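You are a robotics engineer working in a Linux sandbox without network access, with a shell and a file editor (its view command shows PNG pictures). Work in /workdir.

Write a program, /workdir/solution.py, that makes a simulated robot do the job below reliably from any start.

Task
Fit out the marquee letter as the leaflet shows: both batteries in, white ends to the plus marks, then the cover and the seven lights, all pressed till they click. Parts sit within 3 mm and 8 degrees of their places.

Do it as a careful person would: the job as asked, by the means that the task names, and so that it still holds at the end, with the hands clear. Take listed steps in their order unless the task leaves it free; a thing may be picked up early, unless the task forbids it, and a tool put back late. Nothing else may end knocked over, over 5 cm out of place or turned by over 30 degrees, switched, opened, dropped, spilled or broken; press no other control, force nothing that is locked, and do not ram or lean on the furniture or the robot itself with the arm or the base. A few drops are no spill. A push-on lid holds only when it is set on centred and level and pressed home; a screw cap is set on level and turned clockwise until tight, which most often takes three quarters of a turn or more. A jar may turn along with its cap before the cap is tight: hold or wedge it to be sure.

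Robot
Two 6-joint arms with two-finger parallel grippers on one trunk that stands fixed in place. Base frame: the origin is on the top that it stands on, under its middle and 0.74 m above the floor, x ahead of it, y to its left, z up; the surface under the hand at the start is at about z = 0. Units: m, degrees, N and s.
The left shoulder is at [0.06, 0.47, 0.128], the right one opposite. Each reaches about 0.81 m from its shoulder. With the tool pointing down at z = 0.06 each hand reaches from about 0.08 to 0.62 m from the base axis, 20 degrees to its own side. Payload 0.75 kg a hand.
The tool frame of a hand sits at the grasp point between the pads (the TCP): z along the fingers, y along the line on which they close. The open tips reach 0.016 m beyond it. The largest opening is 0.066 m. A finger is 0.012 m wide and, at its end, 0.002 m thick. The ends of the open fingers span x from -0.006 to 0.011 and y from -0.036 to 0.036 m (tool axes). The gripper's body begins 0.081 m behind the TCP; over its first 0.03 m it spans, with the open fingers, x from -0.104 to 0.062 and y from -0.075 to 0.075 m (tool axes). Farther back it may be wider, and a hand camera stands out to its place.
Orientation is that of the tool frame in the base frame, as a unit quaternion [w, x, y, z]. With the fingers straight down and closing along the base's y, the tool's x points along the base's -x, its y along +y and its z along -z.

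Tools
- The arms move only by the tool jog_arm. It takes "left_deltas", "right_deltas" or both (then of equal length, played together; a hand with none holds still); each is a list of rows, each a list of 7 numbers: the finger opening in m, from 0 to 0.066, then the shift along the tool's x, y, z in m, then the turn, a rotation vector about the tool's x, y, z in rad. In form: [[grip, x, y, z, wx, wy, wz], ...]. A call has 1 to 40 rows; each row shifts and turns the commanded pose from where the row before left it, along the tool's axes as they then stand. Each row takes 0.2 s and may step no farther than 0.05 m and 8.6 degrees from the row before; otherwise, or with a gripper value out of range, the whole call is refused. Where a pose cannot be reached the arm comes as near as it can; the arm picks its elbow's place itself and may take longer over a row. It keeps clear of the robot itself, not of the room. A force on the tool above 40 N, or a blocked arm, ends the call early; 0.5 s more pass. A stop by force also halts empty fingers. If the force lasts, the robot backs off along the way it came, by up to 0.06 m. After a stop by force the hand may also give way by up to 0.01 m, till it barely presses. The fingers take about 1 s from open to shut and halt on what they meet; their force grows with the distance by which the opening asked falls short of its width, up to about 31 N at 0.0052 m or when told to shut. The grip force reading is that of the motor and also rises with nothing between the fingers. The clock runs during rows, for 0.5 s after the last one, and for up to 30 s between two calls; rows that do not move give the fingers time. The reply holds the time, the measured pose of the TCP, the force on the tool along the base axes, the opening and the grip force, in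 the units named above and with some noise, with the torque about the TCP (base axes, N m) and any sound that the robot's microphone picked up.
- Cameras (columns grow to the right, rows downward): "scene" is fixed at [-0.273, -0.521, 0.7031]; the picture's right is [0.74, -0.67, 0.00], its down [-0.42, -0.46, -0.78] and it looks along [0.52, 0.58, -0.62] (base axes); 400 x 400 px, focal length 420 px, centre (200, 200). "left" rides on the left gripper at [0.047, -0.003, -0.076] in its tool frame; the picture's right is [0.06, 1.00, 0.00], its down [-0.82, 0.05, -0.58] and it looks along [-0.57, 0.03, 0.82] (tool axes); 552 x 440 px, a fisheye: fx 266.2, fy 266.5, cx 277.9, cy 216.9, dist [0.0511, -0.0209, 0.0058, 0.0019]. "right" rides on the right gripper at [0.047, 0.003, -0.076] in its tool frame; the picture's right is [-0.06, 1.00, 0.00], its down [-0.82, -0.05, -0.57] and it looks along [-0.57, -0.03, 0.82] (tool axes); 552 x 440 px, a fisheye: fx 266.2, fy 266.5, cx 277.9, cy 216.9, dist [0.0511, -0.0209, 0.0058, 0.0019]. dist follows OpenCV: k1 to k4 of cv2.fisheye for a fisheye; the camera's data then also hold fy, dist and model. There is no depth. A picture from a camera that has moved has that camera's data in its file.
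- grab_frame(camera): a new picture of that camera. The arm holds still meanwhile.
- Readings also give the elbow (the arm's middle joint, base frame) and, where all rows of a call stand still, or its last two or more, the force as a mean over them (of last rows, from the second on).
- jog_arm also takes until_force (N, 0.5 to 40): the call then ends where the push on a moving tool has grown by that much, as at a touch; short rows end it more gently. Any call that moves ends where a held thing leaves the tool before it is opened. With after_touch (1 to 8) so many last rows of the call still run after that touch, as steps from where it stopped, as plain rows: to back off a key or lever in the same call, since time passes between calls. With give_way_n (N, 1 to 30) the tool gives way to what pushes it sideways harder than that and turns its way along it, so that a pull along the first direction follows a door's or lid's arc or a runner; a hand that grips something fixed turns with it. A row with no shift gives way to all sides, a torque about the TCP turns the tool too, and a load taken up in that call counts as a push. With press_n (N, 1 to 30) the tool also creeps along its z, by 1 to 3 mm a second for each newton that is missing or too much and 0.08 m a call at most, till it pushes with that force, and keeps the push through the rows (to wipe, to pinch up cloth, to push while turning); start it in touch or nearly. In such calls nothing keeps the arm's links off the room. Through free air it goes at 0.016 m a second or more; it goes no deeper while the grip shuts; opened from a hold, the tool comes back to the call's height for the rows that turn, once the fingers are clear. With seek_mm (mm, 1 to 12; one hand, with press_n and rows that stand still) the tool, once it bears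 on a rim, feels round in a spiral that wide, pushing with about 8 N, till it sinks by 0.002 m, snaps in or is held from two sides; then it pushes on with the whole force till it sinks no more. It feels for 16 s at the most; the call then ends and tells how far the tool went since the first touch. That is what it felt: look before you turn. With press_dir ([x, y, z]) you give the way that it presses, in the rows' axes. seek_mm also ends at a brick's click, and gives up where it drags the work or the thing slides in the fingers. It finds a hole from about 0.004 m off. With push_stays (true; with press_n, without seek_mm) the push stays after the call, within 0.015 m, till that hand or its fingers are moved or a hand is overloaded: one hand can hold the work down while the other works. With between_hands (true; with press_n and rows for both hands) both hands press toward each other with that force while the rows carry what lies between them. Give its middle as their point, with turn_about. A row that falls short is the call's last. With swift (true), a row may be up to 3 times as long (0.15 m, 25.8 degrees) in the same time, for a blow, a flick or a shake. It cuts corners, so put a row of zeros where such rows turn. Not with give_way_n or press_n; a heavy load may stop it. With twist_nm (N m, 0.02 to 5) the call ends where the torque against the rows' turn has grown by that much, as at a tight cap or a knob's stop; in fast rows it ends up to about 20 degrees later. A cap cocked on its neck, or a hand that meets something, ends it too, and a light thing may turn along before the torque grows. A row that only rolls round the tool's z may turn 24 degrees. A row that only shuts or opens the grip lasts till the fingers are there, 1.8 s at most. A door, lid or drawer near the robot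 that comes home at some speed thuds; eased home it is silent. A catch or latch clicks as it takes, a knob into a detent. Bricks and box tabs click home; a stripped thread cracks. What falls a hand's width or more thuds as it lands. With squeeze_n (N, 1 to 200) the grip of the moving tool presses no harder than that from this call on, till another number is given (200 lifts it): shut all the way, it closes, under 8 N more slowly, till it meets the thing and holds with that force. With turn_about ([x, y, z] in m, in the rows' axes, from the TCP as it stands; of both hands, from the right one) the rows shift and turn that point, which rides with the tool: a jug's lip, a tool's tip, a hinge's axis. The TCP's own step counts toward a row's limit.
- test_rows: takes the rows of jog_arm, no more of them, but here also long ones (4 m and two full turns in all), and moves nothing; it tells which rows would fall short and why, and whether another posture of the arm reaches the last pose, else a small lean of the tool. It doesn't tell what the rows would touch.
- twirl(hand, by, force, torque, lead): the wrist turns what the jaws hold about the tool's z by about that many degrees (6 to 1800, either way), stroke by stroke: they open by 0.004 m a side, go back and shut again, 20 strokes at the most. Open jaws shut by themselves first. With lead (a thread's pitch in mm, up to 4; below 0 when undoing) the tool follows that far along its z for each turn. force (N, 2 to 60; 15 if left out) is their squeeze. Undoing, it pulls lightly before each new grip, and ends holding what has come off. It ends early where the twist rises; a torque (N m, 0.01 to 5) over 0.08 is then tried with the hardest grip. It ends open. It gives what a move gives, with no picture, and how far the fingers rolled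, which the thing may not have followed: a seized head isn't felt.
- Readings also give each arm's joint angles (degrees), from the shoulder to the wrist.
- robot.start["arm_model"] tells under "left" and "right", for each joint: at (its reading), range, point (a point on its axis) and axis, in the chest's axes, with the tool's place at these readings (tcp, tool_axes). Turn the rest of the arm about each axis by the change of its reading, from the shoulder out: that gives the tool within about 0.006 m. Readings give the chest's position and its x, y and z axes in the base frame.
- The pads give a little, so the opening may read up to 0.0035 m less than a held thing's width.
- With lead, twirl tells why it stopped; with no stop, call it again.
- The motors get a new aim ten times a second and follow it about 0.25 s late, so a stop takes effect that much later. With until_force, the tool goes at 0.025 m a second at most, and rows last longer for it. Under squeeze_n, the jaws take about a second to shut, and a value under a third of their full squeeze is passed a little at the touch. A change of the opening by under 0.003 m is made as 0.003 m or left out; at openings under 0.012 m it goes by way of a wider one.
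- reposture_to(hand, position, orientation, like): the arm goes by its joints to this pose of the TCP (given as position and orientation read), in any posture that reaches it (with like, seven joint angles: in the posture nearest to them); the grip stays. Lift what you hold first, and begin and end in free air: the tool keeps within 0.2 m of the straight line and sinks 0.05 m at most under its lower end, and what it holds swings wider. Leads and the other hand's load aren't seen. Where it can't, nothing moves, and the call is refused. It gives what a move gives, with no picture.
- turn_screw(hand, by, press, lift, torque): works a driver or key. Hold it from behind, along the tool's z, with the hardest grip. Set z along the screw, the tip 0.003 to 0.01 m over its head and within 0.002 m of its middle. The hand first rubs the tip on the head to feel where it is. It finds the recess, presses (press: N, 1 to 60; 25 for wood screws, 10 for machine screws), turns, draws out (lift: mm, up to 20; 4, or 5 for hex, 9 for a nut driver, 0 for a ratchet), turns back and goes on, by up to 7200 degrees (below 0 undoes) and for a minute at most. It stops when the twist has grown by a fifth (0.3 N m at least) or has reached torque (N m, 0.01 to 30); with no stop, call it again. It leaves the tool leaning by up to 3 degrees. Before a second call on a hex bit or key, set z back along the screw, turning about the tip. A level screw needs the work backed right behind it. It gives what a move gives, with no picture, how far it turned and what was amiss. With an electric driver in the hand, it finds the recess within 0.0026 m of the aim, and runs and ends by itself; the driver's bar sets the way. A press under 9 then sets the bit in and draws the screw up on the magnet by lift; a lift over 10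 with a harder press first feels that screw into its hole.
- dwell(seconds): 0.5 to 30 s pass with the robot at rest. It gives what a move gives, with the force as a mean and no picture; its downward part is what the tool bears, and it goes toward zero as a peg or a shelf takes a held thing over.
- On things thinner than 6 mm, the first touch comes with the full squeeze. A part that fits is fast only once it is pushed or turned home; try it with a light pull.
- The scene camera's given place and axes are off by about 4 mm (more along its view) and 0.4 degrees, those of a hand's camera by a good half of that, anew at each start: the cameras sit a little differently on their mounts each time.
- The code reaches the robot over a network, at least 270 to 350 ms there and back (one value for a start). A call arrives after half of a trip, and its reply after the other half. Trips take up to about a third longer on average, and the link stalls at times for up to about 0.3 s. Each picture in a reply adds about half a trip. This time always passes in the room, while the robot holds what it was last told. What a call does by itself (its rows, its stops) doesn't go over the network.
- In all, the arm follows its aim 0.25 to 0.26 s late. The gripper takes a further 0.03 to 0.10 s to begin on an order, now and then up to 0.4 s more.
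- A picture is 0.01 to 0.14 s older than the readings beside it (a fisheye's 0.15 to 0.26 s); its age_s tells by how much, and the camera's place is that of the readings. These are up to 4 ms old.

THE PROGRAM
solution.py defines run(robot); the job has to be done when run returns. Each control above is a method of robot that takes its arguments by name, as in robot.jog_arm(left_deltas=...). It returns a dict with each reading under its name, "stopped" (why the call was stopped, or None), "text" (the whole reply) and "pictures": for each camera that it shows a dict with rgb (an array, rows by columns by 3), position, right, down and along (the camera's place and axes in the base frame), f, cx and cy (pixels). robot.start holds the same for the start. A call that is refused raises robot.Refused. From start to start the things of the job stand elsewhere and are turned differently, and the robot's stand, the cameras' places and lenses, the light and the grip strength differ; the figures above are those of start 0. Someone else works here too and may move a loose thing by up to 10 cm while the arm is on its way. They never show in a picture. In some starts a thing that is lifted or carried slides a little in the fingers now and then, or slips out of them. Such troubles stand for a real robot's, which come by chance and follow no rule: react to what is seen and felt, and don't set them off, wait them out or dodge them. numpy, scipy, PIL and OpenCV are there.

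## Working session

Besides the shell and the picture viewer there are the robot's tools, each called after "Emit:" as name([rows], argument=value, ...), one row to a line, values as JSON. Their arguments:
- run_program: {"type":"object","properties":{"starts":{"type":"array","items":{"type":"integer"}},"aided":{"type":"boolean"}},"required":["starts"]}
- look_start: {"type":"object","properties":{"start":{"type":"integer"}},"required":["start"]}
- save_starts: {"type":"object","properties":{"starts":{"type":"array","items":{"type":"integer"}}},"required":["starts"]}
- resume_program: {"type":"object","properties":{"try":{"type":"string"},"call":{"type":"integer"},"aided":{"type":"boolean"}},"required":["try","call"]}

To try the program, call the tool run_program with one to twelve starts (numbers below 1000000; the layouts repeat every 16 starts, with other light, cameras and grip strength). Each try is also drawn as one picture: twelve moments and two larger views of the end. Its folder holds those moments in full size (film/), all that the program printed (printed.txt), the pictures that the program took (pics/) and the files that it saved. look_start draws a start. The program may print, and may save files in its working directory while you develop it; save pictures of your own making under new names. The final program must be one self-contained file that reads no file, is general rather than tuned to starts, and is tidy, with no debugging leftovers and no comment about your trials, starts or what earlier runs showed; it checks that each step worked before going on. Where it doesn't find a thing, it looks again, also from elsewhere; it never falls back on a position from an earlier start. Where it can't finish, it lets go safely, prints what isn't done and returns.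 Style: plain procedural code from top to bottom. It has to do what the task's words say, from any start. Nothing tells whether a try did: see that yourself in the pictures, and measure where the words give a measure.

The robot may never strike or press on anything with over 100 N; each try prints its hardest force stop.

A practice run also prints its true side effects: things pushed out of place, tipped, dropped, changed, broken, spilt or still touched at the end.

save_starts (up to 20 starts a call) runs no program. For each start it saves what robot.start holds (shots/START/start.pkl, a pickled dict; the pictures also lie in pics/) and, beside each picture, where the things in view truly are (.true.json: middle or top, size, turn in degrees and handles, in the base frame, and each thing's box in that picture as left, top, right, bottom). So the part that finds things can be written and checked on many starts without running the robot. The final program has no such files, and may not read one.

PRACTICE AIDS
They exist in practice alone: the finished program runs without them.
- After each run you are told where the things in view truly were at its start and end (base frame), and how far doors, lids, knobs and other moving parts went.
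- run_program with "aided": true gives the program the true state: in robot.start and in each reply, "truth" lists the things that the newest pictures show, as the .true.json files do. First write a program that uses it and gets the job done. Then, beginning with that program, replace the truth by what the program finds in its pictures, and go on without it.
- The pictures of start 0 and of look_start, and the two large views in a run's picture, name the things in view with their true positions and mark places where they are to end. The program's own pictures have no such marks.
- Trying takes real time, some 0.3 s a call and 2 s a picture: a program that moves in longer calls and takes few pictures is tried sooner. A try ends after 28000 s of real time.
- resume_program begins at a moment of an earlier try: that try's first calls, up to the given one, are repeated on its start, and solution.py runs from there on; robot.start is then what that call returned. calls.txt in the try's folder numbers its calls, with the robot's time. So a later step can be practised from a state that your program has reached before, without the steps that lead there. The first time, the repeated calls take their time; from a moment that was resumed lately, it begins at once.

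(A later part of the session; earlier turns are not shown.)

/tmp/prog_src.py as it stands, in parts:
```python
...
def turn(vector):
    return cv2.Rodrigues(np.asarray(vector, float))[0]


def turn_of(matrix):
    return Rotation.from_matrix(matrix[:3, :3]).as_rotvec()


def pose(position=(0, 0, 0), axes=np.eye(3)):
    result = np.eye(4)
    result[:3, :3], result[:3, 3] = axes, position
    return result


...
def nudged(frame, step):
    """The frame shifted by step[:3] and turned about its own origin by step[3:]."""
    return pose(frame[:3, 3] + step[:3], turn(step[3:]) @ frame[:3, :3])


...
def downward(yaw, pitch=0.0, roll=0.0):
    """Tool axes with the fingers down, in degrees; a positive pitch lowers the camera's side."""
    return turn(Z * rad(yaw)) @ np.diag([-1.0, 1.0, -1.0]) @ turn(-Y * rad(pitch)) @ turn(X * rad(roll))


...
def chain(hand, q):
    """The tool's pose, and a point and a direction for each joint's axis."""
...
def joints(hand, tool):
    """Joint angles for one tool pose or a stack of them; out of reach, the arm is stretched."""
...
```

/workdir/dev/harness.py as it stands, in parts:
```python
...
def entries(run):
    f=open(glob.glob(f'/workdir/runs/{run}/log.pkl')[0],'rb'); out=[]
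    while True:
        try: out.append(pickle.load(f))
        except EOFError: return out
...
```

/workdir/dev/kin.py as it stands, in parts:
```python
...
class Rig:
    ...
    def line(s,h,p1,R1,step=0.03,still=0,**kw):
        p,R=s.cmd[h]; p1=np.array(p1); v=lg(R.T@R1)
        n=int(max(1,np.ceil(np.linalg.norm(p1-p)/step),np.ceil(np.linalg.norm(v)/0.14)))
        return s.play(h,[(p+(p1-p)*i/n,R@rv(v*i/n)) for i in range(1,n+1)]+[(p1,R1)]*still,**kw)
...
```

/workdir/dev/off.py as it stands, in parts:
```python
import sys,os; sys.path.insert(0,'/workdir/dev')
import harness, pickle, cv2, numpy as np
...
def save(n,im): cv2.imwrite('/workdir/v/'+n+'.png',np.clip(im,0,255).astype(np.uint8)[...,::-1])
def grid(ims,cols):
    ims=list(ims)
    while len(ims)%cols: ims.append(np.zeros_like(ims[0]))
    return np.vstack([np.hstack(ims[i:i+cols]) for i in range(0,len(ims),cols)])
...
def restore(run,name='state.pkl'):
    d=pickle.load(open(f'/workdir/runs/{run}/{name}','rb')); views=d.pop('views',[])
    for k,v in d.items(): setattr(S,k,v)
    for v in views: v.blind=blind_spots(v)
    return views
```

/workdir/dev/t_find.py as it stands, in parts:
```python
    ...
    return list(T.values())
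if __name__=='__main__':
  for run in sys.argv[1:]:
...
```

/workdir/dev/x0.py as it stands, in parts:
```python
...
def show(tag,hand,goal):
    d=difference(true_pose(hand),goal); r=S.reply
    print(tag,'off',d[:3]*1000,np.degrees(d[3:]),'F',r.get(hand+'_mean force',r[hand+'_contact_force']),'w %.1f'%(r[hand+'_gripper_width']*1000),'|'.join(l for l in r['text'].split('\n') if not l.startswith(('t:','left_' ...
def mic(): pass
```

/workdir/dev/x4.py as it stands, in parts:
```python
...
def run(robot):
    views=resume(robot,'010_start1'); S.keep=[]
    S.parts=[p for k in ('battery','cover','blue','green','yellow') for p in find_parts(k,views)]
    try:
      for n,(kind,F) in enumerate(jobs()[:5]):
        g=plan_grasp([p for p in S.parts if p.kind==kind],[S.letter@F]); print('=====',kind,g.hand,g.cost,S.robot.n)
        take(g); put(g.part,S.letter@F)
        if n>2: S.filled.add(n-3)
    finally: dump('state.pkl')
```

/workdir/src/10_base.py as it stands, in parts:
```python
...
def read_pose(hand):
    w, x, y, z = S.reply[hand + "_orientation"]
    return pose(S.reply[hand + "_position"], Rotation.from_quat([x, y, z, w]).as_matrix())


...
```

```bash
cd /workdir; cut -c1-260 runs/012_start1/out.txt | sed 's/stops so far: [0-9]*|\?//' | head -150
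```

```text
===== battery left 1.855344089031024 0
refit battery 0.9230769230769231 [ 0.24 -0.2  -0.14] [-0.78  0.33 -0.12]
at grasp off [ 0.42 -0.49 -0.09] [-0.09  0.14  0.42] F [0.38, -0.91, 2.08] w 25.9 
shut off [ 0.52 -0.18 -0.3 ] [-0.02  0.04  0.42] F [0.68, -1.11, 3.05] w 12.7 
lifted off [-2.29  4.62 -4.97] [0.69 0.4  0.03] F [-0.18, 0.29, -3.5] w 12.7 
in hand 1.0 [ 1.08  0.34 12.55] [-1.   -0.01  0.02] moved [-0.73  0.89  0.17] [-0.01  0.86  0.32]
put cost 1.9250952114463868 [-65.92  36.21  71.09 -18.95  80.74  27.51]
in hand 1.0 [ 1.07  0.28 12.33] [-1.   -0.    0.07] moved [-0.01 -0.06 -0.22] [-0.05  2.8  -0.57]
sight False
down 26 off [-0.72 -4.09 24.7 ] [-0.11  0.11  0.13] F [2.19, -3.94, 0.92] w 12.7 
down 20 off [-2.67  0.08 16.49] [ 0.41  0.35 -0.1 ] F [2.26, -5.9, 0.11] w 12.7 
down 16 off [-1.76 -1.12 16.27] [ 0.01  0.08 -0.09] F [1.69, -4.65, 0.08] w 12.7 
down 13 off [-0.58  0.13 12.74] [-0.18 -0.09 -0.19] F [2.11, -5.03, 0.48] w 12.7 
down 10 off [-0.08 -0.37 12.43] [-0.24 -0.18 -0.1 ] F [2.17, -4.88, 0.23] w 12.7 
down 7 off [ 0.82 -0.77 11.41] [-0.36 -0.34  0.1 ] F [0.56, -2.56, 1.2] w 12.7 
down 4 off [0.33 0.25 8.03] [-0.54  0.    0.14] F [-0.76, 1.01, 3.13] w 12.7 
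down 1 off [0.42 0.01 4.04] [-0.32  0.23  0.02] F [-0.73, 1.34, 7.4] w 12.7 
down -2 off [0.52 0.09 2.85] [-0.23  0.33  0.08] F [-0.79, 2.1, 11.3] w 12.7 heard: snap
push off [ 0.4  -0.39  2.01] [-0.15 -0.09  0.01] F [-0.35, 2.71, 15.46] w 12.7 
push off [ 0.41 -0.51  1.71] [-0.51 -0.17  0.25] F [-0.14, 1.97, 20.0] w 12.7 
push off [-0.1  -0.5   1.42] [-0.2  -0.    0.18] F [-3.27, 9.95, 21.22] w 12.7 
push off [-0.19 -1.13  0.05] [-0.32  0.23  0.03] F [-2.74, 7.43, 23.28] w 12.7 
push off [-0.39 -1.54 -1.16] [-0.41  0.16 -0.03] F [-1.48, 4.6, 24.44] w 12.7 
push off [-0.42 -1.86 -6.1 ] [-0.12 -0.18 -0.3 ] F [-1.92, 4.34, 25.48] w 12.7 
push off [-0.62 -1.8  -9.1 ] [-0.25 -0.18 -0.09] F [-0.1, -0.73, 26.17] w 12.7 
push off [-0.62 -1.81 -9.31] [-0.25 -0.18 -0.09] F [-0.27, -0.63, 29.39] w 12.7 
push off [-0.71 -1.72 -9.61] [-0.48 -0.27 -0.04] F [0.24, -1.17, 31.76] w 12.7 
push off [-0.29 -1.65 -9.78] [-0.79  0.05  0.17] F [0.15, -1.64, 35.21] w 12.7 
ease off [-0.39 -1.64 -9.58] [-0.79  0.05  0.17] F [-1.56, -0.44, 26.41] w 12.7 
ease off [-0.53 -1.3  -9.2 ] [ 0.24 -0.07  0.3 ] F [-2.1, -3.5, 20.4] w 12.7 
ease off [-0.65 -0.49 -8.81] [ 0.53 -0.07  0.08] F [-1.23, -6.15, 16.87] w 12.7 
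ease off [-0.85 -0.09 -8.6 ] [ 0.51 -0.01 -0.42] F [-0.89, -9.47, 13.5] w 12.7 
ease off [-1.05  0.01 -8.4 ] [ 0.51 -0.01 -0.42] F [1.58, -14.44, 11.07] w 12.7 
ease off [-1.04  0.49 -8.1 ] [ 0.3   0.07 -0.21] F [3.76, -19.93, 7.57] w 12.7 
ease off [-1.04  0.6  -7.8 ] [ 0.3   0.07 -0.21] F [2.61, -17.96, 4.12] w 12.7 
ease off [-1.04  0.61 -6.4 ] [ 0.22 -0.01 -0.2 ] F [2.35, -18.71, 1.01] w 12.7 
in hand 0.5 [-0.99 -0.05 11.53] [-0.99  0.01  0.16] moved [-2.06 -0.32 -0.8 ] [-0.07  5.43 -0.56]
open off [-0.79  7.3  -4.81] [ 1.67  0.51 -0.33] F [0.76, -10.61, 5.16] w 16.5 
seated 0.5 [-0.02 -0.01  0.8 ] [1.26 0.   1.15]
truth [('purple battery', [0.288, 0.248, 0.018], 97.0, 0), ('purple battery', [0.198, 0.001, 0.048], -89.0, 22), ('battery cover', [0.358, 0.214, 0.021], 39.0, 0)]
===== battery left 2.0858686416256043 44
refit battery 0.8846153846153846 [-0.04 -0.3  -0.43] [1.13 0.13 0.04]
at grasp off [ 0.52 -0.14  0.05] [-0.15  0.1   0.03] F [0.99, -0.79, 2.3] w 25.9 
shut off [ 0.92  1.21 -0.7 ] [ 0.14 -0.3  -0.04] F [1.34, -1.32, 3.7] w 12.7 
lifted off [-4.25  2.9  -3.75] [ 0.17  0.74 -0.07] F [0.26, 0.75, -3.26] w 12.7 
in hand 1.0 [ 2.5  -0.06 12.48] [-1.    0.    0.01] moved [ 1.23 -0.54 -0.07] [-0.    0.47 -0.2 ]
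put cost 1.9689559201032238 [-77.44  30.14  80.65  16.05  66.37   6.61]
in hand 1.0 [ 2.31  0.23 12.41] [-1.    0.    0.04] moved [-0.19  0.29 -0.06] [ 0.    1.72 -0.11]
sight True
down 26 off [-2.08 -6.41 32.37] [-0.91 -0.58 -0.13] F [-0.24, -1.06, 2.1] w 12.7 
down 20 off [-1.77 -0.71 19.78] [-0.01 -0.02 -0.27] F [-0.24, -0.86, 1.65] w 12.7 
down 16 off [ 0.03  0.46 16.27] [-0.1   0.06 -0.18] F [-0.32, -1.25, 1.95] w 12.7 
down 13 off [ 0.43  0.06 13.06] [-0.01 -0.03 -0.24] F [-0.3, -1.17, 1.93] w 12.7 
down 10 off [ 0.62 -0.27 10.58] [-0.02  0.14 -0.15] F [0.13, -0.91, 1.91] w 12.7 
down 7 off [ 0.91 -0.27  8.27] [0.12 0.13 0.11] F [-0.22, -0.05, 3.28] w 12.7 
down 4 off [ 1.22 -0.07  6.86] [0.03 0.05 0.27] F [-0.81, -0.05, 7.29] w 12.7 
down 1 off [0.76 0.03 2.73] [-0.27 -0.29  0.12] F [-0.57, -0.12, 8.29] w 12.7 heard: snap
down -2 off [ 0.89 -0.25  1.51] [-0.5  -0.54  0.12] F [-1.28, 1.29, 13.59] w 12.7 
push off [ 1.19 -0.56 -0.49] [-0.33 -0.55  0.06] F [-0.46, 4.24, 13.63] w 12.7 
push off [ 1.47 -0.62 -2.44] [-0.51  0.1  -0.05] F [0.46, 0.74, 14.16] w 12.7 
push off [ 1.46 -0.63 -6.25] [-0.26  0.01 -0.02] F [-0.13, 1.79, 15.23] w 12.7 
push off [ 1.34 -0.65 -7.93] [-0.1   0.18 -0.01] F [0.87, 0.24, 14.95] w 12.7 
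push off [ 1.26 -0.54 -9.15] [-0.27  0.01  0.15] F [1.53, -2.39, 18.87] w 12.7 
push off [ 1.17 -0.53 -9.46] [-0.25 -0.16  0.  ] F [1.14, 1.34, 20.09] w 12.7 
push off [  1.19  -0.62 -10.08] [-0.41 -0.32 -0.  ] F [1.4, -0.85, 26.03] w 12.7 
push off [  1.2   -0.7  -10.19] [-0.41 -0.49  0.09] F [0.96, 3.37, 26.05] w 12.7 
push off [  1.2   -0.7  -10.29] [-0.41 -0.49  0.09] F [1.13, 3.27, 28.71] w 12.7 
push off [  1.19  -0.83 -10.56] [-0.41 -0.16 -0.01] F [1.16, 5.8, 29.5] w 12.7 
ease off [  1.08  -0.85 -10.55] [-0.41 -0.   -0.17] F [2.55, 3.85, 24.89] w 12.7 
ease off [  1.04  -0.84 -10.54] [0.07 0.01 0.02] F [3.38, -0.8, 20.19] w 12.7 
ease off [  0.82  -0.45 -10.43] [0.22 0.19 0.1 ] F [5.31, -5.02, 15.93] w 12.7 
ease off [  0.6   -0.06 -10.22] [0.46 0.27 0.2 ] F [7.0, -7.43, 10.72] w 12.7 
ease off [ 0.5   0.04 -9.92] [0.46 0.27 0.2 ] F [8.47, -12.81, 9.36] w 12.7 
ease off [ 0.31  0.15 -9.13] [0.38 0.19 0.11] F [8.48, -15.45, 6.61] w 12.7 
ease off [-0.09  0.36 -8.32] [ 0.41  0.19 -0.21] F [9.37, -17.84, 3.1] w 12.7 
ease off [ 0.02  0.37 -6.93] [ 0.33  0.11 -0.22] F [9.94, -18.24, 0.4] w 12.7 
in hand 0.6190476190476191 [-0.46  0.41 10.85] [-0.99  0.01  0.11] moved [-2.77  0.18 -1.57] [ 0.02  4.02 -0.05]
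open off [ 0.75  0.01 -4.67] [ 0.1  -0.31 -0.31] F [-0.25, 0.16, 2.61] w 15.9 left hand out of reach, approached as far as the arm can: row 1 (row 1: the arm can't take that pose from this posture; short by 0.0 m and 4.0 degrees)
seated 0.09090909090909091 [-0.05  1.2  -0.37] [-0.09  0.    0.08]
truth [('purple battery', [0.207, 0.011, 0.068], -90.0, 37), ('purple battery', [0.184, 0.011, 0.06], -90.0, 3), ('battery cover', [0.358, 0.214, 0.021], 39.0, 0)]
===== cover left 0.04570357082867366 88
refit cover 0.9146341463414634 [-0.5  -0.58  1.31] [0.02 0.24 0.17]
at grasp off [ 0.19  1.75 -1.17] [ 0.42 -0.02 -0.03] F [1.35, -0.52, 1.74] w 24.0 
shut off [ 0.09  1.85 -1.37] [ 0.42 -0.02 -0.02] F [1.13, -1.01, 3.5] w 11.9 
lifted off [-1.63  2.82 -3.09] [ 0.52  0.5  -0.03] F [0.26, 0.07, -3.34] w 11.9 
in hand 0.9791666666666666 [ 2.61 -0.35 17.86] [-0.  0. -1.] moved [-0.23  0.99  0.04] [-0.25 -0.2  -0.15]
put cost 0.03793121677330503 [-72.56  30.87  74.14   0.04  74.89  17.56]
in hand 0.78 [ 4.95  0.31 16.96] [ 0.04  0.01 -1.  ] moved [ 2.34  0.66 -0.9 ] [ 0.36 -2.33  0.35]
sight True
down 26 off [ 2.63  0.65 27.06] [-0.34 -0.27 -0.25] F [-2.1, 8.15, -1.66] w 11.9 
down 20 off [ 1.09 -0.6  19.81] [ 0.47  0.07 -0.08] F [-1.79, 8.4, -1.04] w 11.9 
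down 16 off [-0.29 -3.35 15.24] [-0.5   0.21  0.03] F [1.57, -3.93, 1.47] w 11.9 
down 13 off [-0.23 -0.66 11.6 ] [ 0.08 -0.03  0.13] F [2.42, -6.31, 3.06] w 11.9 
down 10 off [-0.42 -0.57 11.5 ] [-0.09 -0.03  0.13] F [2.45, -7.88, 3.89] w 11.9 
down 7 off [-0.61 -0.37 11.29] [-0.49 -0.12  0.06] F [2.48, -6.67, 7.12] w 11.9 
down 4 off [-0.5  -0.47 11.28] [-0.73 -0.21 -0.09] F [-0.27, 0.48, 8.5] w 11.9 
down 1 off [ 0.11 -1.07 10.66] [-1.06 -0.37 -0.25] F [-0.44, 1.71, 15.82] w 11.9 
down -2 off [ 0.3  -1.38  9.16] [-0.89 -0.37 -0.25] F [-1.87, 5.74, 24.48] w 11.9 
push off [ 0.31 -1.88  9.17] [-0.97 -0.3   0.08] F [-2.53, 7.56, 24.54] w 11.9 
push off [-0.01 -2.18  8.59] [-0.49 -0.12  0.07] F [-2.78, 6.09, 26.77] w 11.9 
push off [-0.11 -2.28  8.49] [-0.49 -0.12  0.07] F [-0.98, 0.15, 32.68] w 11.9 
push off [-0.31 -2.48  8.3 ] [-0.49 -0.12 -0.01] F [-0.32, -2.89, 37.01] w 11.9 
push off [-0.8  -2.59  8.21] [-0.74 -0.04 -0.25] F [-0.87, -5.26, 39.01] w 11.9 , the hardest at 40 N|stopped in row 3 (left hand): the force on the tool passed its limit at 40 N (the readings are from after the stop); the commanded pose is now 
ease off [-0.56  1.83 10.99] [ 0.72 -0.01 -0.2 ] F [-1.62, 5.23, -1.78] w 11.9 , the hardest at 40 N
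in hand 0.7115384615384616 [ 8.43  0.43 17.18] [ 0.09  0.   -1.  ] moved [3.48 0.12 0.22] [-0.28 -2.69 -0.02]
open off [-0.46  1.64 11.39] [ 0.72 -0.01 -0.2 ] F [-1.74, 5.48, -1.58] w 14.9 , the hardest at 40 N
seated 0.35 [-1.81 -0.83  0.34] [ 0.37  0.55 -0.45]
truth [('battery cover', [0.209, 0.0, 0.069], -90.0, 3)]
===== blue left 3.6586684780538903 120
refit blue 0.9482758620689655 [-0.32 -0.34 -0.18] [0.02 0.05 0.1 ]
at grasp off [ 0.53 -0.53 -0.08] [ 0.14 -0.09  0.16] F [-4.48, 12.74, 0.31] w 32.7 , the hardest at 40 N
shut off [ 0.84 -0.52 -0.18] [ 0.17 -0.14  0.04] F [-4.28, 11.3, 0.43] w 19.4 , the hardest at 40 N
lifted off [-0.45  1.16 -8.2 ] [ 0.79  0.37 -0.19] F [-0.17, -0.14, -3.04] w 19.4 , the hardest at 40 N
in hand 0.875 [ 0.75  0.23 10.79] [ 0.67 -0.22  0.71] moved [-0.26  0.54  1.25] [ 0.93  1.33 -0.46]
put cost 1.0643970793713 [-51.62  21.52 103.61 -58.46  28.26  99.83]
in hand 0.5384615384615384 [ 0.27  0.44 10.16] [ 0.7  -0.21  0.68] moved [-0.48  0.21 -0.63] [-0.2   2.37  0.93]
sight True
down 26 off [-1.6  -0.69 27.32] [-0.14 -0.47  0.18] F [0.15, -1.21, 1.98] w 19.4 , the hardest at 40 N
down 20 off [ 0.54  1.4  19.5 ] [ 0.01  0.13 -0.16] F [-0.01, -0.66, 2.09] w 19.4 , the hardest at 40 N
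down 16 off [ 1.93  1.78 15.54] [0.4  0.12 0.14] F [-0.54, 0.37, 1.99] w 19.4 , the hardest at 40 N
down 13 off [ 2.83 -0.33 15.21] [-0.39  0.08  0.48] F [-0.16, 1.01, 3.85] w 19.4 , the hardest at 40 N
down 10 off [ 2.98 -1.54 14.61] [-0.73 -0.49  0.53] F [1.31, 0.44, 7.2] w 19.4 , the hardest at 40 N
down 7 off [ 2.8  -2.05 14.35] [-0.91 -0.58  0.3 ] F [1.45, -0.09, 10.91] w 19.4 , the hardest at 40 N
down 4 off [ 2.42 -2.26 14.25] [-0.99 -0.37  0.56] F [1.06, 0.17, 16.29] w 19.4 , the hardest at 40 N
down 1 off [-0.46 -1.79  5.52] [-0.6  -0.43 -0.62] F [1.84, -0.87, 18.09] w 19.4 , the hardest at 40 N
down -2 off [-0.73 -2.1   5.34] [-0.81 -0.26 -0.27] F [0.88, 0.16, 22.16] w 19.4 , the hardest at 40 N
push off [-0.59 -2.07  5.16] [-0.39  0.22  0.45] F [-0.2, 0.07, 26.12] w 19.4 , the hardest at 40 N
push off [-0.68 -2.08  5.17] [-0.41 -0.17 -0.01] F [-1.24, -0.12, 26.79] w 19.4 , the hardest at 40 N
push off [-1.55 -2.8   4.61] [-0.58 -0.26 -0.24] F [-0.91, -2.1, 26.93] w 19.4 , the hardest at 40 N
push off [-3.1  -2.71  3.48] [-0.18  0.03 -0.34] F [-1.4, -3.64, 27.76] w 18.9 , the hardest at 40 N
push off [-3.76 -3.54  2.76] [-0.47 -0.41 -1.15] F [-2.22, -4.38, 29.3] w 18.9 , the hardest at 40 N
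push off [-3.86 -3.54  2.34] [-0.46  0.04 -0.54] F [-3.08, -5.89, 30.91] w 18.9 , the hardest at 40 N
push off [-3.99 -3.82  1.67] [-0.2  -0.06 -0.12] F [-4.82, -7.13, 32.18] w 18.9 , the hardest at 40 N
push off [-4.65 -4.45  0.6 ] [-0.36 -0.86 -0.94] F [-3.96, -9.19, 33.03] w 18.9 , the hardest at 40 N
push off [-5.15 -4.27  0.13] [-0.39 -0.04 -0.5 ] F [-5.91, -10.45, 33.63] w 18.9 , the hardest at 40 N
push off [-5.55 -3.99 -0.34] [-0.36 -0.03 -0.86] F [-7.75, -11.93, 35.57] w 18.9 , the hardest at 40 N
ease off [-1.98  3.17 -8.73] [ 1.29  0.82 -0.14] F [-8.33, -9.53, 33.73] w 13.8 , the hardest at 40 N
ease off [-2.14  3.15 -8.68] [ 1.    0.35 -0.66] F [-8.79, -5.86, 34.23] w 13.8 , the hardest at 40 N
ease off [-2.1   3.24 -8.66] [ 0.72  0.38 -0.42] F [-10.3, -3.99, 32.31] w 13.5 , the hardest at 40 N
ease off [-2.05  3.12 -8.61] [ 0.37  0.44 -0.37] F [-12.03, 0.53, 29.55] w 13.5 , the hardest at 40 N
ease off [-1.92  2.95 -8.58] [0.85 0.87 0.09] F [-16.03, 3.75, 27.83] w 13.5 , the hardest at 40 N
ease off [-2.29  2.54 -8.66] [ 0.63  0.39 -0.24] F [-18.64, 9.37, 28.91] w 13.2 , the hardest at 40 N
ease off [-2.28  2.25 -8.68] [ 0.6   0.3  -0.03] F [-18.81, 10.54, 25.24] w 13.2 , the hardest at 40 N
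ease off [-2.74  0.74 -8.42] [ 0.24  0.26 -0.21] F [-19.38, 9.05, 23.14] w 11.6 , the hardest at 40 N
ease off [-2.81  0.47 -8.48] [ 0.7   0.31 -0.21] F [-21.87, 10.26, 20.51] w 11.3 , the hardest at 40 N
ease off [-2.81  0.17 -8.38] [ 0.71  0.04 -0.44] F [-21.16, 11.51, 18.66] w 11.1 , the hardest at 40 N
ease off [-2.95 -0.25 -8.32] [ 0.3   0.01 -0.55] F [-21.0, 10.26, 14.83] w 10.8 , the hardest at 40 N
ease off [-2.85 -0.35 -8.22] [ 0.26  0.2  -0.36] F [-18.19, 2.16, 8.44] w 10.8 , the hardest at 40 N
in hand 0.22580645161290322 [-1.18  1.08 10.42] [ 0.62 -0.2   0.76] moved [-1.44  0.64  0.26] [-1.31 -6.3  -0.57]
open off [ 8.05  3.94 -9.  ] [ 0.47 -0.1   1.47] F [-13.49, -1.43, 5.47] w 25.1 heard: pop, pop|, the hardest at 40 N
```

View /workdir/runs/012_start1/film.png

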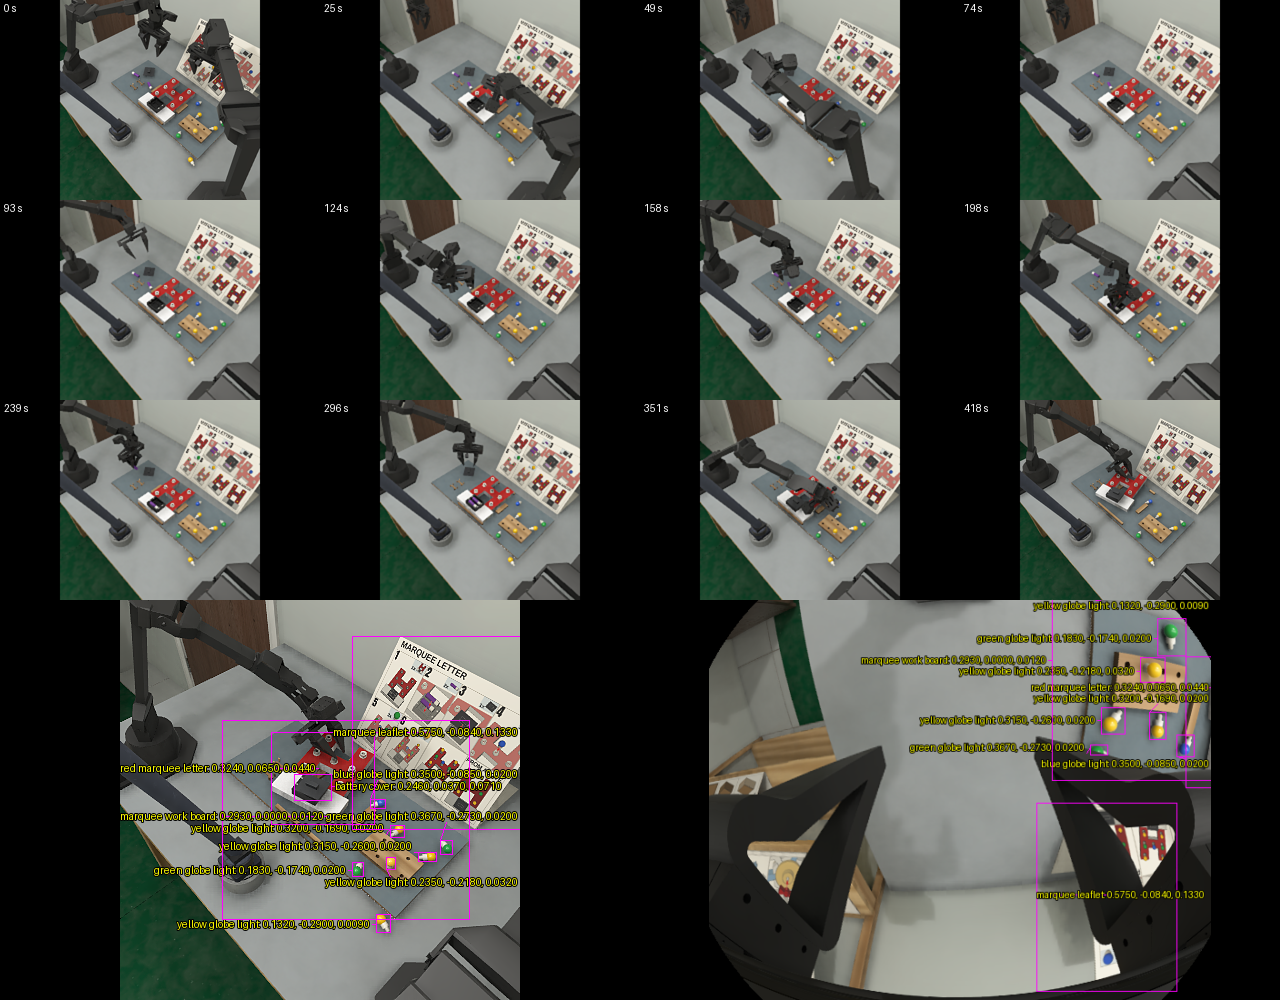

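```bash
cd /workdir; cat > dev/lag2.py <<'E'
import sys; sys.path.insert(0,'/workdir/dev')
from off import *
def rd(r,h):
    w,x,y,z=r[h+'_orientation']; return pose(r[h+'_position'],Rotation.from_quat([x,y,z,w]).as_matrix())
def track(es,cmd=None):
    out=[]; cmd=cmd or {h:rd(es[0][2],h) for h in HANDS}; prev={h:joints(h,rd(es[0][2],h)) for h in HANDS}
    for name,kw,r in es[1:]:
        if name!='jog_arm': continue
        for h in HANDS:
            rows=kw.get(h+'_deltas')
            if not rows: continue
            for row in rows: cmd[h]=cmd[h]@pose(row[1:4],turn(row[4:]))
            T=rd(r,h)
            if r['stopped']: cmd[h]=T
            q=joints(h,T); _,P,D=chain(h,q); F=np.array(r.get(h+'_mean force',r[h+'_contact_force'])); M=np.array(r[h+'_wrist_torque'])
            tau=(np.cross(D,T[:3,3]-P)*F).sum(1)+D@M
            if h+'_mean force' in r: out.append(np.r_[HANDS.index(h),q,joints(h,cmd[h])-q,tau,q-prev[h],F,len(rows)])
            prev[h]=q
    return np.array(out),cmd
if __name__=='__main__':
    from PIL import Image, ImageDraw
    def plot(x,y,c,xl,yl,title):
        im=np.full((260,260,3),255,np.uint8); cv2.line(im,(130,0),(130,259),(200,200,200)); cv2.line(im,(0,130),(259,130),(200,200,200))
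        for a,b,k in zip(x,y,c): cv2.circle(im,(int(130+a/xl*125),int(130-b/yl*125)),2,[(255,0,0),(0,0,255),(0,150,0),(200,120,0)][int(k)%4],-1)
        cv2.putText(im,title,(3,12),0,.4,(0,0,0)); return im
    restore('010_start1'); A,cmd=track(harness.entries('010_start1')); B,_=track(harness.entries('012_start1')[:100],cmd)
    ims=[]
    for j in range(6):
        C=np.vstack([A,B]); ims.append(plot(np.degrees(C[:,7+j]),C[:,13+j],np.r_[A[:,0],B[:,0]+2],[3,6,6,6,6,3][j],[8,14,14,1.5,2,.5][j],'j%d lag vs tau'%j))
        print(j,np.polyfit(B[:,7+j],B[:,13+j],1))
    for j in range(6):
        C=np.vstack([A,B[abs(B[:,27])<3.6]]); ims.append(plot(np.clip(np.degrees(C[:,19+j]),-3,3),np.degrees(C[:,7+j]),np.r_[A[:,0],np.full(len(C)-len(A),2)],3.2,[1,3,3,2,2,2][j],'j%d move vs lag'%j))
    save('a',grid(ims,6))
E
python dev/lag2.py
```

```text
0 [-53.33   0.07]
1 [-186.42   -0.24]
2 [-59.17  -2.83]
3 [-33.48  -0.05]
4 [-11.77  -0.13]
5 [-1.04 -0.01]
```

View /workdir/v/a.png

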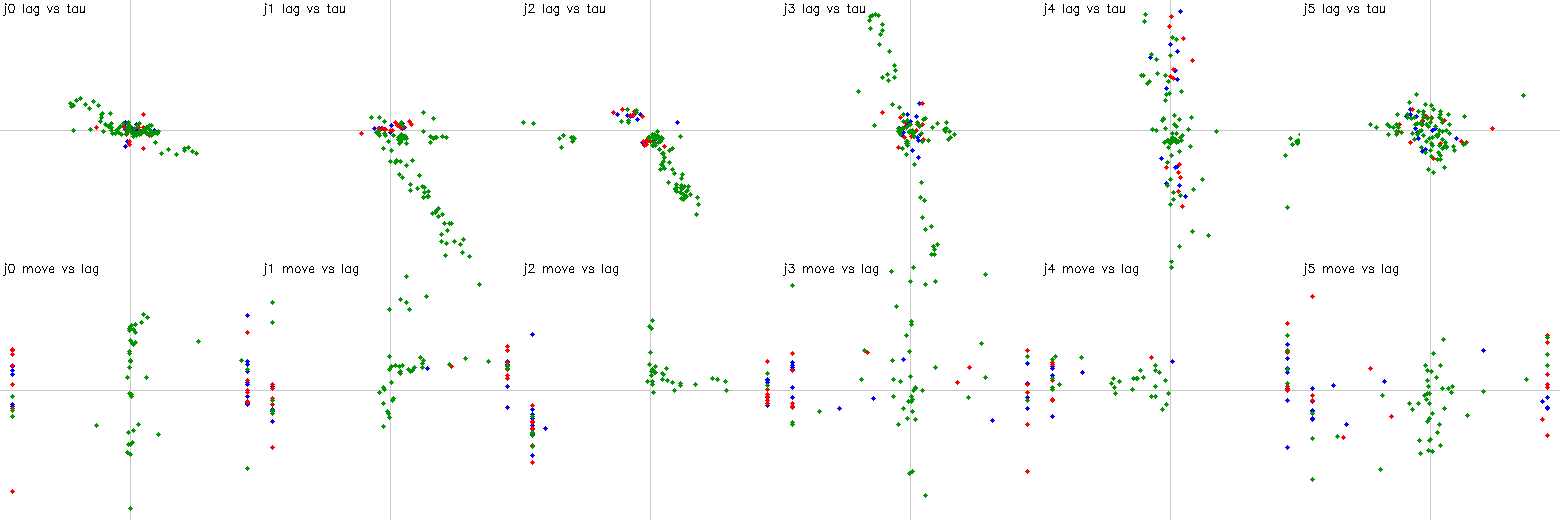

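```bash
cd /workdir; cat > dev/lag3.py <<'E'
from lag2 import *
from scipy.optimize import least_squares
def seq(es,h,M0=np.eye(4)):
    M=M0; out=[]; prev=None
    for name,kw,r in es[1:]:
        if name!='jog_arm' or not kw.get(h+'_deltas'): continue
        for row in kw[h+'_deltas']: M=M@pose(row[1:4],turn(row[4:]))
        if r['stopped']: break
        T=rd(r,h); q=joints(h,T); _,P,D=chain(h,q); F=np.array(r.get(h+'_mean force',r[h+'_contact_force'])); Mo=np.array(r[h+'_wrist_torque'])
        if h+'_mean force' in r: out.append((M,q,(np.cross(D,T[:3,3]-P)*F).sum(1)+D@Mo,(P[:,None]*0,D,P,T)))
    return out,M
if __name__=='__main__':
  for run in ('010_start0','010_start1','010_start3','010_start4','011_start9','011_start12'):
    restore(run); es=harness.entries(run)
    for h in HANDS:
        o,_=seq(es,h); T0=rd(es[0][2],h); Ms=np.array([a[0] for a in o]); q=np.array([a[1] for a in o]); tau=np.array([a[2] for a in o])
        K=np.array([53,265,227,33,37,10.])
        def res(p):
            lag=joints(h,nudged(T0,p[:6])@Ms)-q
            r=lag+tau/K; r[:,1:3]-=p[6:8]
            return (np.degrees(r)*[1,1,1,1,1,.5]).ravel()
        f=least_squares(res,np.zeros(8),x_scale=1e-3); C=nudged(T0,f.x[:6]); lag=np.degrees(joints(h,C@Ms)-q)
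        print(run[4:],h[0],'cmd0',C[:3,3]*1000,np.degrees(turn_of(C[:3,:3]@downward(0).T)),'d',f.x[:3]*1000,np.degrees(f.x[3:]),'res',res(f.x).reshape(-1,6).std(0),'lag sd',lag.std(0))
E
python dev/lag3.py
```

```text
start0 l cmd0 [345.52  71.83 265.85] [ 0.4   0.2  -0.28] d [-0.38  1.93  7.75] [-0.75 -0.71  0.17 -0.4  -0.59] res [0.48 0.52 0.38 0.25 1.76 0.13] lag sd [0.24 0.47 0.47 0.23 0.25 0.33]
start0 r cmd0 [ 296.38 -192.12  263.54] [-0.52  0.24  0.22] d [-0.62 -0.32  3.04] [ 0.28 -0.56 -0.01 -0.64  0.29] res [0.46 0.47 0.52 0.22 1.52 0.2 ] lag sd [0.27 0.45 0.57 0.22 0.21 0.39]
start1 l cmd0 [277.24  85.75 283.57] [0.08 0.14 0.14] d [0.24 1.75 6.67] [-1.07 -0.43  0.37 -0.53 -0.48] res [0.56 0.62 0.44 0.2  1.87 0.19] lag sd [0.28 0.56 0.61 0.23 0.3  0.39]
start1 r cmd0 [ 321.31 -147.31  268.69] [-0.52 -0.01  0.45] d [ 0.11 -1.41  3.09] [ 0.4  -0.58  0.11 -0.39  0.07] res [0.39 0.47 0.56 0.4  1.42 0.18] lag sd [0.22 0.46 0.59 0.27 0.33 0.4 ]
start3 l cmd0 [333.98 113.73 231.83] [ 0.55  0.15 -0.29] d [-0.42  0.63  5.13] [-0.48 -0.65  0.05 -0.4  -0.07] res [0.44 0.45 0.26 0.45 1.47 0.17] lag sd [0.33 0.42 0.45 0.28 0.17 0.41]
start3 r cmd0 [ 355.41 -219.8   231.17] [-0.48  0.13  0.28] d [-0.79 -1.1   2.87] [ 0.21 -0.68  0.05 -0.53  0.3 ] res [0.37 0.47 0.61 0.31 1.55 0.13] lag sd [0.31 0.46 0.65 0.26 0.33 0.37]
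start4 l cmd0 [326.68 134.67 229.17] [ 0.73  0.31 -0.09] d [-0.92  3.07  1.87] [-0.3  -0.49  0.25 -0.44  0.34] res [0.33 0.37 0.32 0.41 1.08 0.12] lag sd [0.31 0.38 0.39 0.26 0.24 0.4 ]
start4 r cmd0 [ 309.42 -166.55  234.1 ] [-0.34  0.01  1.  ] d [-0.88  1.35  6.2 ] [ 0.58 -0.67  0.66 -0.84 -0.06] res [0.54 0.52 0.59 0.44 1.77 0.14] lag sd [0.31 0.52 0.47 0.25 0.35 0.42]
start9 l cmd0 [308.92 172.52 263.52] [ 0.36  0.28 -0.06] d [-0.58  1.02  3.62] [-0.56 -0.52  0.17 -0.62  0.1 ] res [0.49 0.55 0.35 0.41 1.66 0.11] lag sd [0.31 0.51 0.57 0.19 0.28 0.37]
start9 r cmd0 [345.26 -76.04 265.96] [-0.41  0.31  0.11] d [ 0.16 -4.54  7.66] [ 0.62 -0.49 -0.35 -1.09  0.05] res [0.68 0.59 0.71 0.27 1.87 0.17] lag sd [0.27 0.57 0.56 0.27 0.44 0.42]
start12 l cmd0 [327.41 126.58 232.57] [ 0.65  0.29 -0.7 ] d [-1.99 -0.92  5.77] [-0.39 -0.62 -0.47 -0.75 -0.13] res [0.55 0.57 0.65 0.35 1.64 0.11] lag sd [0.36 0.56 0.61 0.19 0.36 0.36]
start12 r cmd0 [ 349.93 -231.18  252.61] [-0.64  0.32  0.04] d [ 0.93 -1.68  3.61] [ 0.16 -0.48 -0.42 -0.57 -0.06] res [0.49 0.46 0.6  0.41 1.49 0.2 ] lag sd [0.31 0.44 0.64 0.33 0.27 0.55]
```

```bash
cd /workdir; cat > dev/lag4.py <<'E'
from lag2 import *
from scipy.optimize import least_squares
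def rows_of(es,h):
    M=np.eye(4); Ms=[]; marks=[]
    for name,kw,r in es[1:]:
        if name!='jog_arm' or not kw.get(h+'_deltas'): continue
        if r['stopped']: break
        for row in kw[h+'_deltas']: M=M@pose(row[1:4],turn(row[4:])); Ms.append(M)
        if h+'_mean force' in r: marks.append((len(Ms)-1,joints(h,rd(r,h))))
    return np.array(Ms),marks
def grav(q):
    up,fo=q[...,1]+ELBOW_OFFSET,q[...,1]+q[...,2]
    hz=np.sin(fo)*np.cos(q[...,4])+np.cos(fo)*np.sin(q[...,4])*np.cos(q[...,3])
    return np.sin(up),np.sin(fo),hz
if __name__=='__main__':
  for run in ('010_start0','010_start1','010_start3','010_start4','011_start9','011_start12'):
    restore(run); es=harness.entries(run)
    for h in HANDS:
        Ms,marks=rows_of(es,h); T0=rd(es[0][2],h); idx=[m[0] for m in marks]; q=np.array([m[1] for m in marks])
        def res(p):
            c=joints(h,pose(T0[:3,3]+p[:3],turn(p[3:6])@downward(0))@Ms); u,f,hz=grav(c)
            c[:,1]+=p[12]*(u+.6*f); c[:,2]+=p[13]*f
            s=c[0].copy(); out=[]
            for x in c: s=np.clip(s,x-abs(p[6:12]),x+abs(p[6:12])); out.append(s)
            return np.r_[np.degrees(np.array(out)[idx]-q).ravel(),p[3:6]*300,p[:3]*10]
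        f=least_squares(res,np.r_[np.zeros(6),JOINT_PLAY,0,0],x_scale=1e-3)
        print(run[4:],h[0],'d',f.x[:3]*1000,'play',np.degrees(abs(f.x[6:12])),'sag',np.degrees(f.x[12:]),'res',res(f.x)[:-6].reshape(-1,6).std(0))
E
python dev/lag4.py
```

```text
start0 l d [ 0.56  2.84 10.52] play [0.18 0.41 0.37 0.29 0.15 0.26] sag [0.79 0.7 ] res [0.15 0.19 0.25 0.15 0.2  0.23]
start0 r d [-0.25 -1.12  5.95] play [0.24 0.52 0.44 0.24 0.13 0.25] sag [0.92 0.12] res [0.17 0.33 0.33 0.18 0.2  0.28]
start1 l d [-0.08  1.35  7.45] play [0.1  0.58 0.52 0.2  0.17 0.2 ] sag [0.71 0.68] res [0.22 0.24 0.27 0.18 0.21 0.28]
start1 r d [ 1.59 -1.97  6.4 ] play [0.08 0.52 0.45 0.23 0.13 0.31] sag [0.62 0.64] res [0.16 0.21 0.4  0.27 0.25 0.27]
start3 l d [0.92 0.86 9.04] play [0.22 0.54 0.69 0.26 0.26 0.43] sag [0.6  0.77] res [0.21 0.36 0.56 0.29 0.31 0.31]
start3 r d [-0.26 -1.89  5.83] play [0.26 0.53 0.42 0.24 0.18 0.26] sag [0.93 0.15] res [0.19 0.34 0.52 0.19 0.31 0.2 ]
start4 l d [0.21 1.54 8.16] play [0.22 0.41 0.45 0.31 0.   0.33] sag [0.84 0.5 ] res [0.14 0.16 0.24 0.16 0.16 0.15]
start4 r d [ 1.57 -0.58  7.57] play [0.21 0.58 0.53 0.24 0.16 0.28] sag [0.87 0.58] res [0.15 0.25 0.24 0.17 0.19 0.17]
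start9 l d [0.11 0.33 6.99] play [0.24 0.48 0.53 0.15 0.09 0.25] sag [0.96 0.47] res [0.2  0.28 0.24 0.26 0.16 0.24]
start9 r d [ 1.28 -3.51  9.8 ] play [0.14 0.57 0.29 0.17 0.04 0.18] sag [0.9  0.48] res [0.18 0.26 0.42 0.26 0.34 0.25]
start12 l d [ 0.33 -0.42  9.02] play [0.31 0.61 0.54 0.27 0.12 0.42] sag [0.91 0.68] res [0.25 0.25 0.31 0.18 0.29 0.28]
start12 r d [ 1.31 -1.07  6.76] play [0.2  0.47 0.49 0.2  0.12 0.45] sag [0.9  0.58] res [0.24 0.26 0.44 0.26 0.26 0.32]
```

```bash
cd /workdir; cat > dev/lag5.py <<'E'
from lag2 import *
from lag4 import grav
from scipy.optimize import least_squares
restore('010_start1'); es=harness.entries('010_start1')+harness.entries('012_start1')[1:]; h='left'
cmd=pose(rd(es[0][2],h)[:3,3]+[0,0.0013,0.0075],downward(0)); D_=[]
for name,kw,r in es[1:]:
    if name!='jog_arm' or not kw.get(h+'_deltas'): continue
    if r['stopped'] or 'out of reach' in r['text']: break
    for row in kw[h+'_deltas']: cmd=cmd@pose(row[1:4],turn(row[4:]))
    if h+'_mean force' in r:
        T=rd(r,h); q=joints(h,T); _,P,D=chain(h,q); D_.append((q,joints(h,cmd)-q,np.c_[np.cross(D,T[:3,3]-P),D],np.array(r[h+'_mean force']),np.array(r[h+'_wrist_torque'])))
q,lag,JT,F,M=map(np.array,zip(*D_)); u,f,hz=grav(q); print(len(q))
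def tau(p): 
    l=lag-p[6:12]; l[:,1]+=p[12]*(u+.6*f); l[:,2]+=p[13]*f; return -l*p[:6]
H={'full':lambda t:np.linalg.solve(JT,t[...,None])[:,:3,0],'pinv':lambda t:(np.linalg.pinv(JT[:,:,:3])@t[...,None])[...,0]}
for k,fn in H.items():
    r=least_squares(lambda p:(fn(tau(p))-F).ravel(),np.r_[43,265,227,10,37,10,np.zeros(6),.015,.01],x_scale=np.r_[[10]*6,[1e-3]*8],loss='soft_l1')
    print(k,r.x[:6],np.degrees(r.x[6:]),r.fun.reshape(-1,3).std(0))
    t=tau(r.x); W=np.linalg.solve(JT,t[...,None])[...,0]; print(np.c_[W,F,M][20:44:2])
E
python dev/lag5.py
```

```text
90
full [  78.72  102.74   89.33 -330.91  -31.92   -6.11] [ 0.31 -0.3   1.01 -0.    0.65  3.11  0.68  2.29] [1.78 2.99 6.42]
[[ 0.65 -2.66  2.76  0.21 -0.31  0.33  0.38 -0.91  2.08  0.04  0.03  0.04]
 [-0.66  0.57 -2.3  -0.85  0.39  0.26 -0.18  0.29 -3.5  -0.03 -0.03  0.07]
 [ 2.13 -6.14  2.27  0.24  1.57  0.2   2.19 -3.94  0.92  0.11 -0.02  0.  ]
 [ 2.69 -9.68  1.42  1.44  0.5  -0.16  1.69 -4.65  0.08  0.08  0.02 -0.01]
 [ 0.37 -5.28  1.8   0.53  0.5   0.17  2.17 -4.88  0.23  0.02  0.05 -0.03]
 [-2.31  1.92  3.74 -0.56 -0.54  0.58 -0.76  1.01  3.13 -0.03 -0.07  0.07]
 [-1.39  3.54  5.48  0.66 -4.15  0.42 -0.79  2.1  11.3   0.2   0.13  0.  ]
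 [-3.1   7.8   7.25  0.01 -4.86  0.69 -0.14  1.97 20.    0.34  0.22 -0.04]
 [-2.23  7.14  8.96  1.07 -7.02  0.43 -2.74  7.43 23.28  0.26  0.16  0.03]
 [ 0.41  0.32 10.21  2.87 -7.61 -0.12 -1.92  4.34 25.48  0.35  0.22  0.04]
 [ 1.36 -4.82 11.66  3.45 -6.94 -0.36 -0.27 -0.63 29.39  0.38  0.09 -0.02]
 [-0.37 -0.61 14.85  4.23 -9.56 -0.36  0.15 -1.64 35.21  0.48 -0.03 -0.06]]
pinv [ 46.84 198.88 192.17 115.23  96.83 535.36] [ 0.59 -0.09  0.77 -0.33 -0.08  0.11  0.68  1.69] [1.29 1.82 3.32]
[[  2.1   -6.99   7.5    1.67   0.76   1.07   0.38  -0.91   2.08   0.04   0.03   0.04]
 [ -5.14   1.32  -6.42  -0.33  -1.6    1.77  -0.18   0.29  -3.5   -0.03  -0.03   0.07]
 [  8.87  -6.46   1.72   0.16   1.85  -2.87   2.19  -3.94   0.92   0.11  -0.02   0.  ]
 [  8.3  -16.78   2.42   2.91   2.    -1.48   1.69  -4.65   0.08   0.08   0.02  -0.01]
 [  6.39  -2.52  -0.68  -1.09   1.81  -2.66   2.17  -4.88   0.23   0.02   0.05  -0.03]
 [ -0.85  10.8    2.99  -3.48   0.22  -1.04  -0.76   1.01   3.13  -0.03  -0.07   0.07]
 [  3.95  12.6    8.38  -4.25   2.98  -3.26  -0.79   2.1   11.3    0.2    0.13   0.  ]
 [ -1.83  17.82  13.44  -4.4    1.46  -1.24  -0.14   1.97  20.     0.34   0.22  -0.04]
 [ -1.85  11.06  20.31  -2.12   1.83  -0.23  -2.74   7.43  23.28   0.26   0.16   0.03]
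 [  6.7    0.02  21.1   -1.     4.19  -2.87  -1.92   4.34  25.48   0.35   0.22   0.04]
 [  8.15 -16.05  27.99   3.67   3.55  -1.59  -0.27  -0.63  29.39   0.38   0.09  -0.02]
 [  2.25  -3.43  29.41   0.16   2.79  -0.72   0.15  -1.64  35.21   0.48  -0.03  -0.06]]
```

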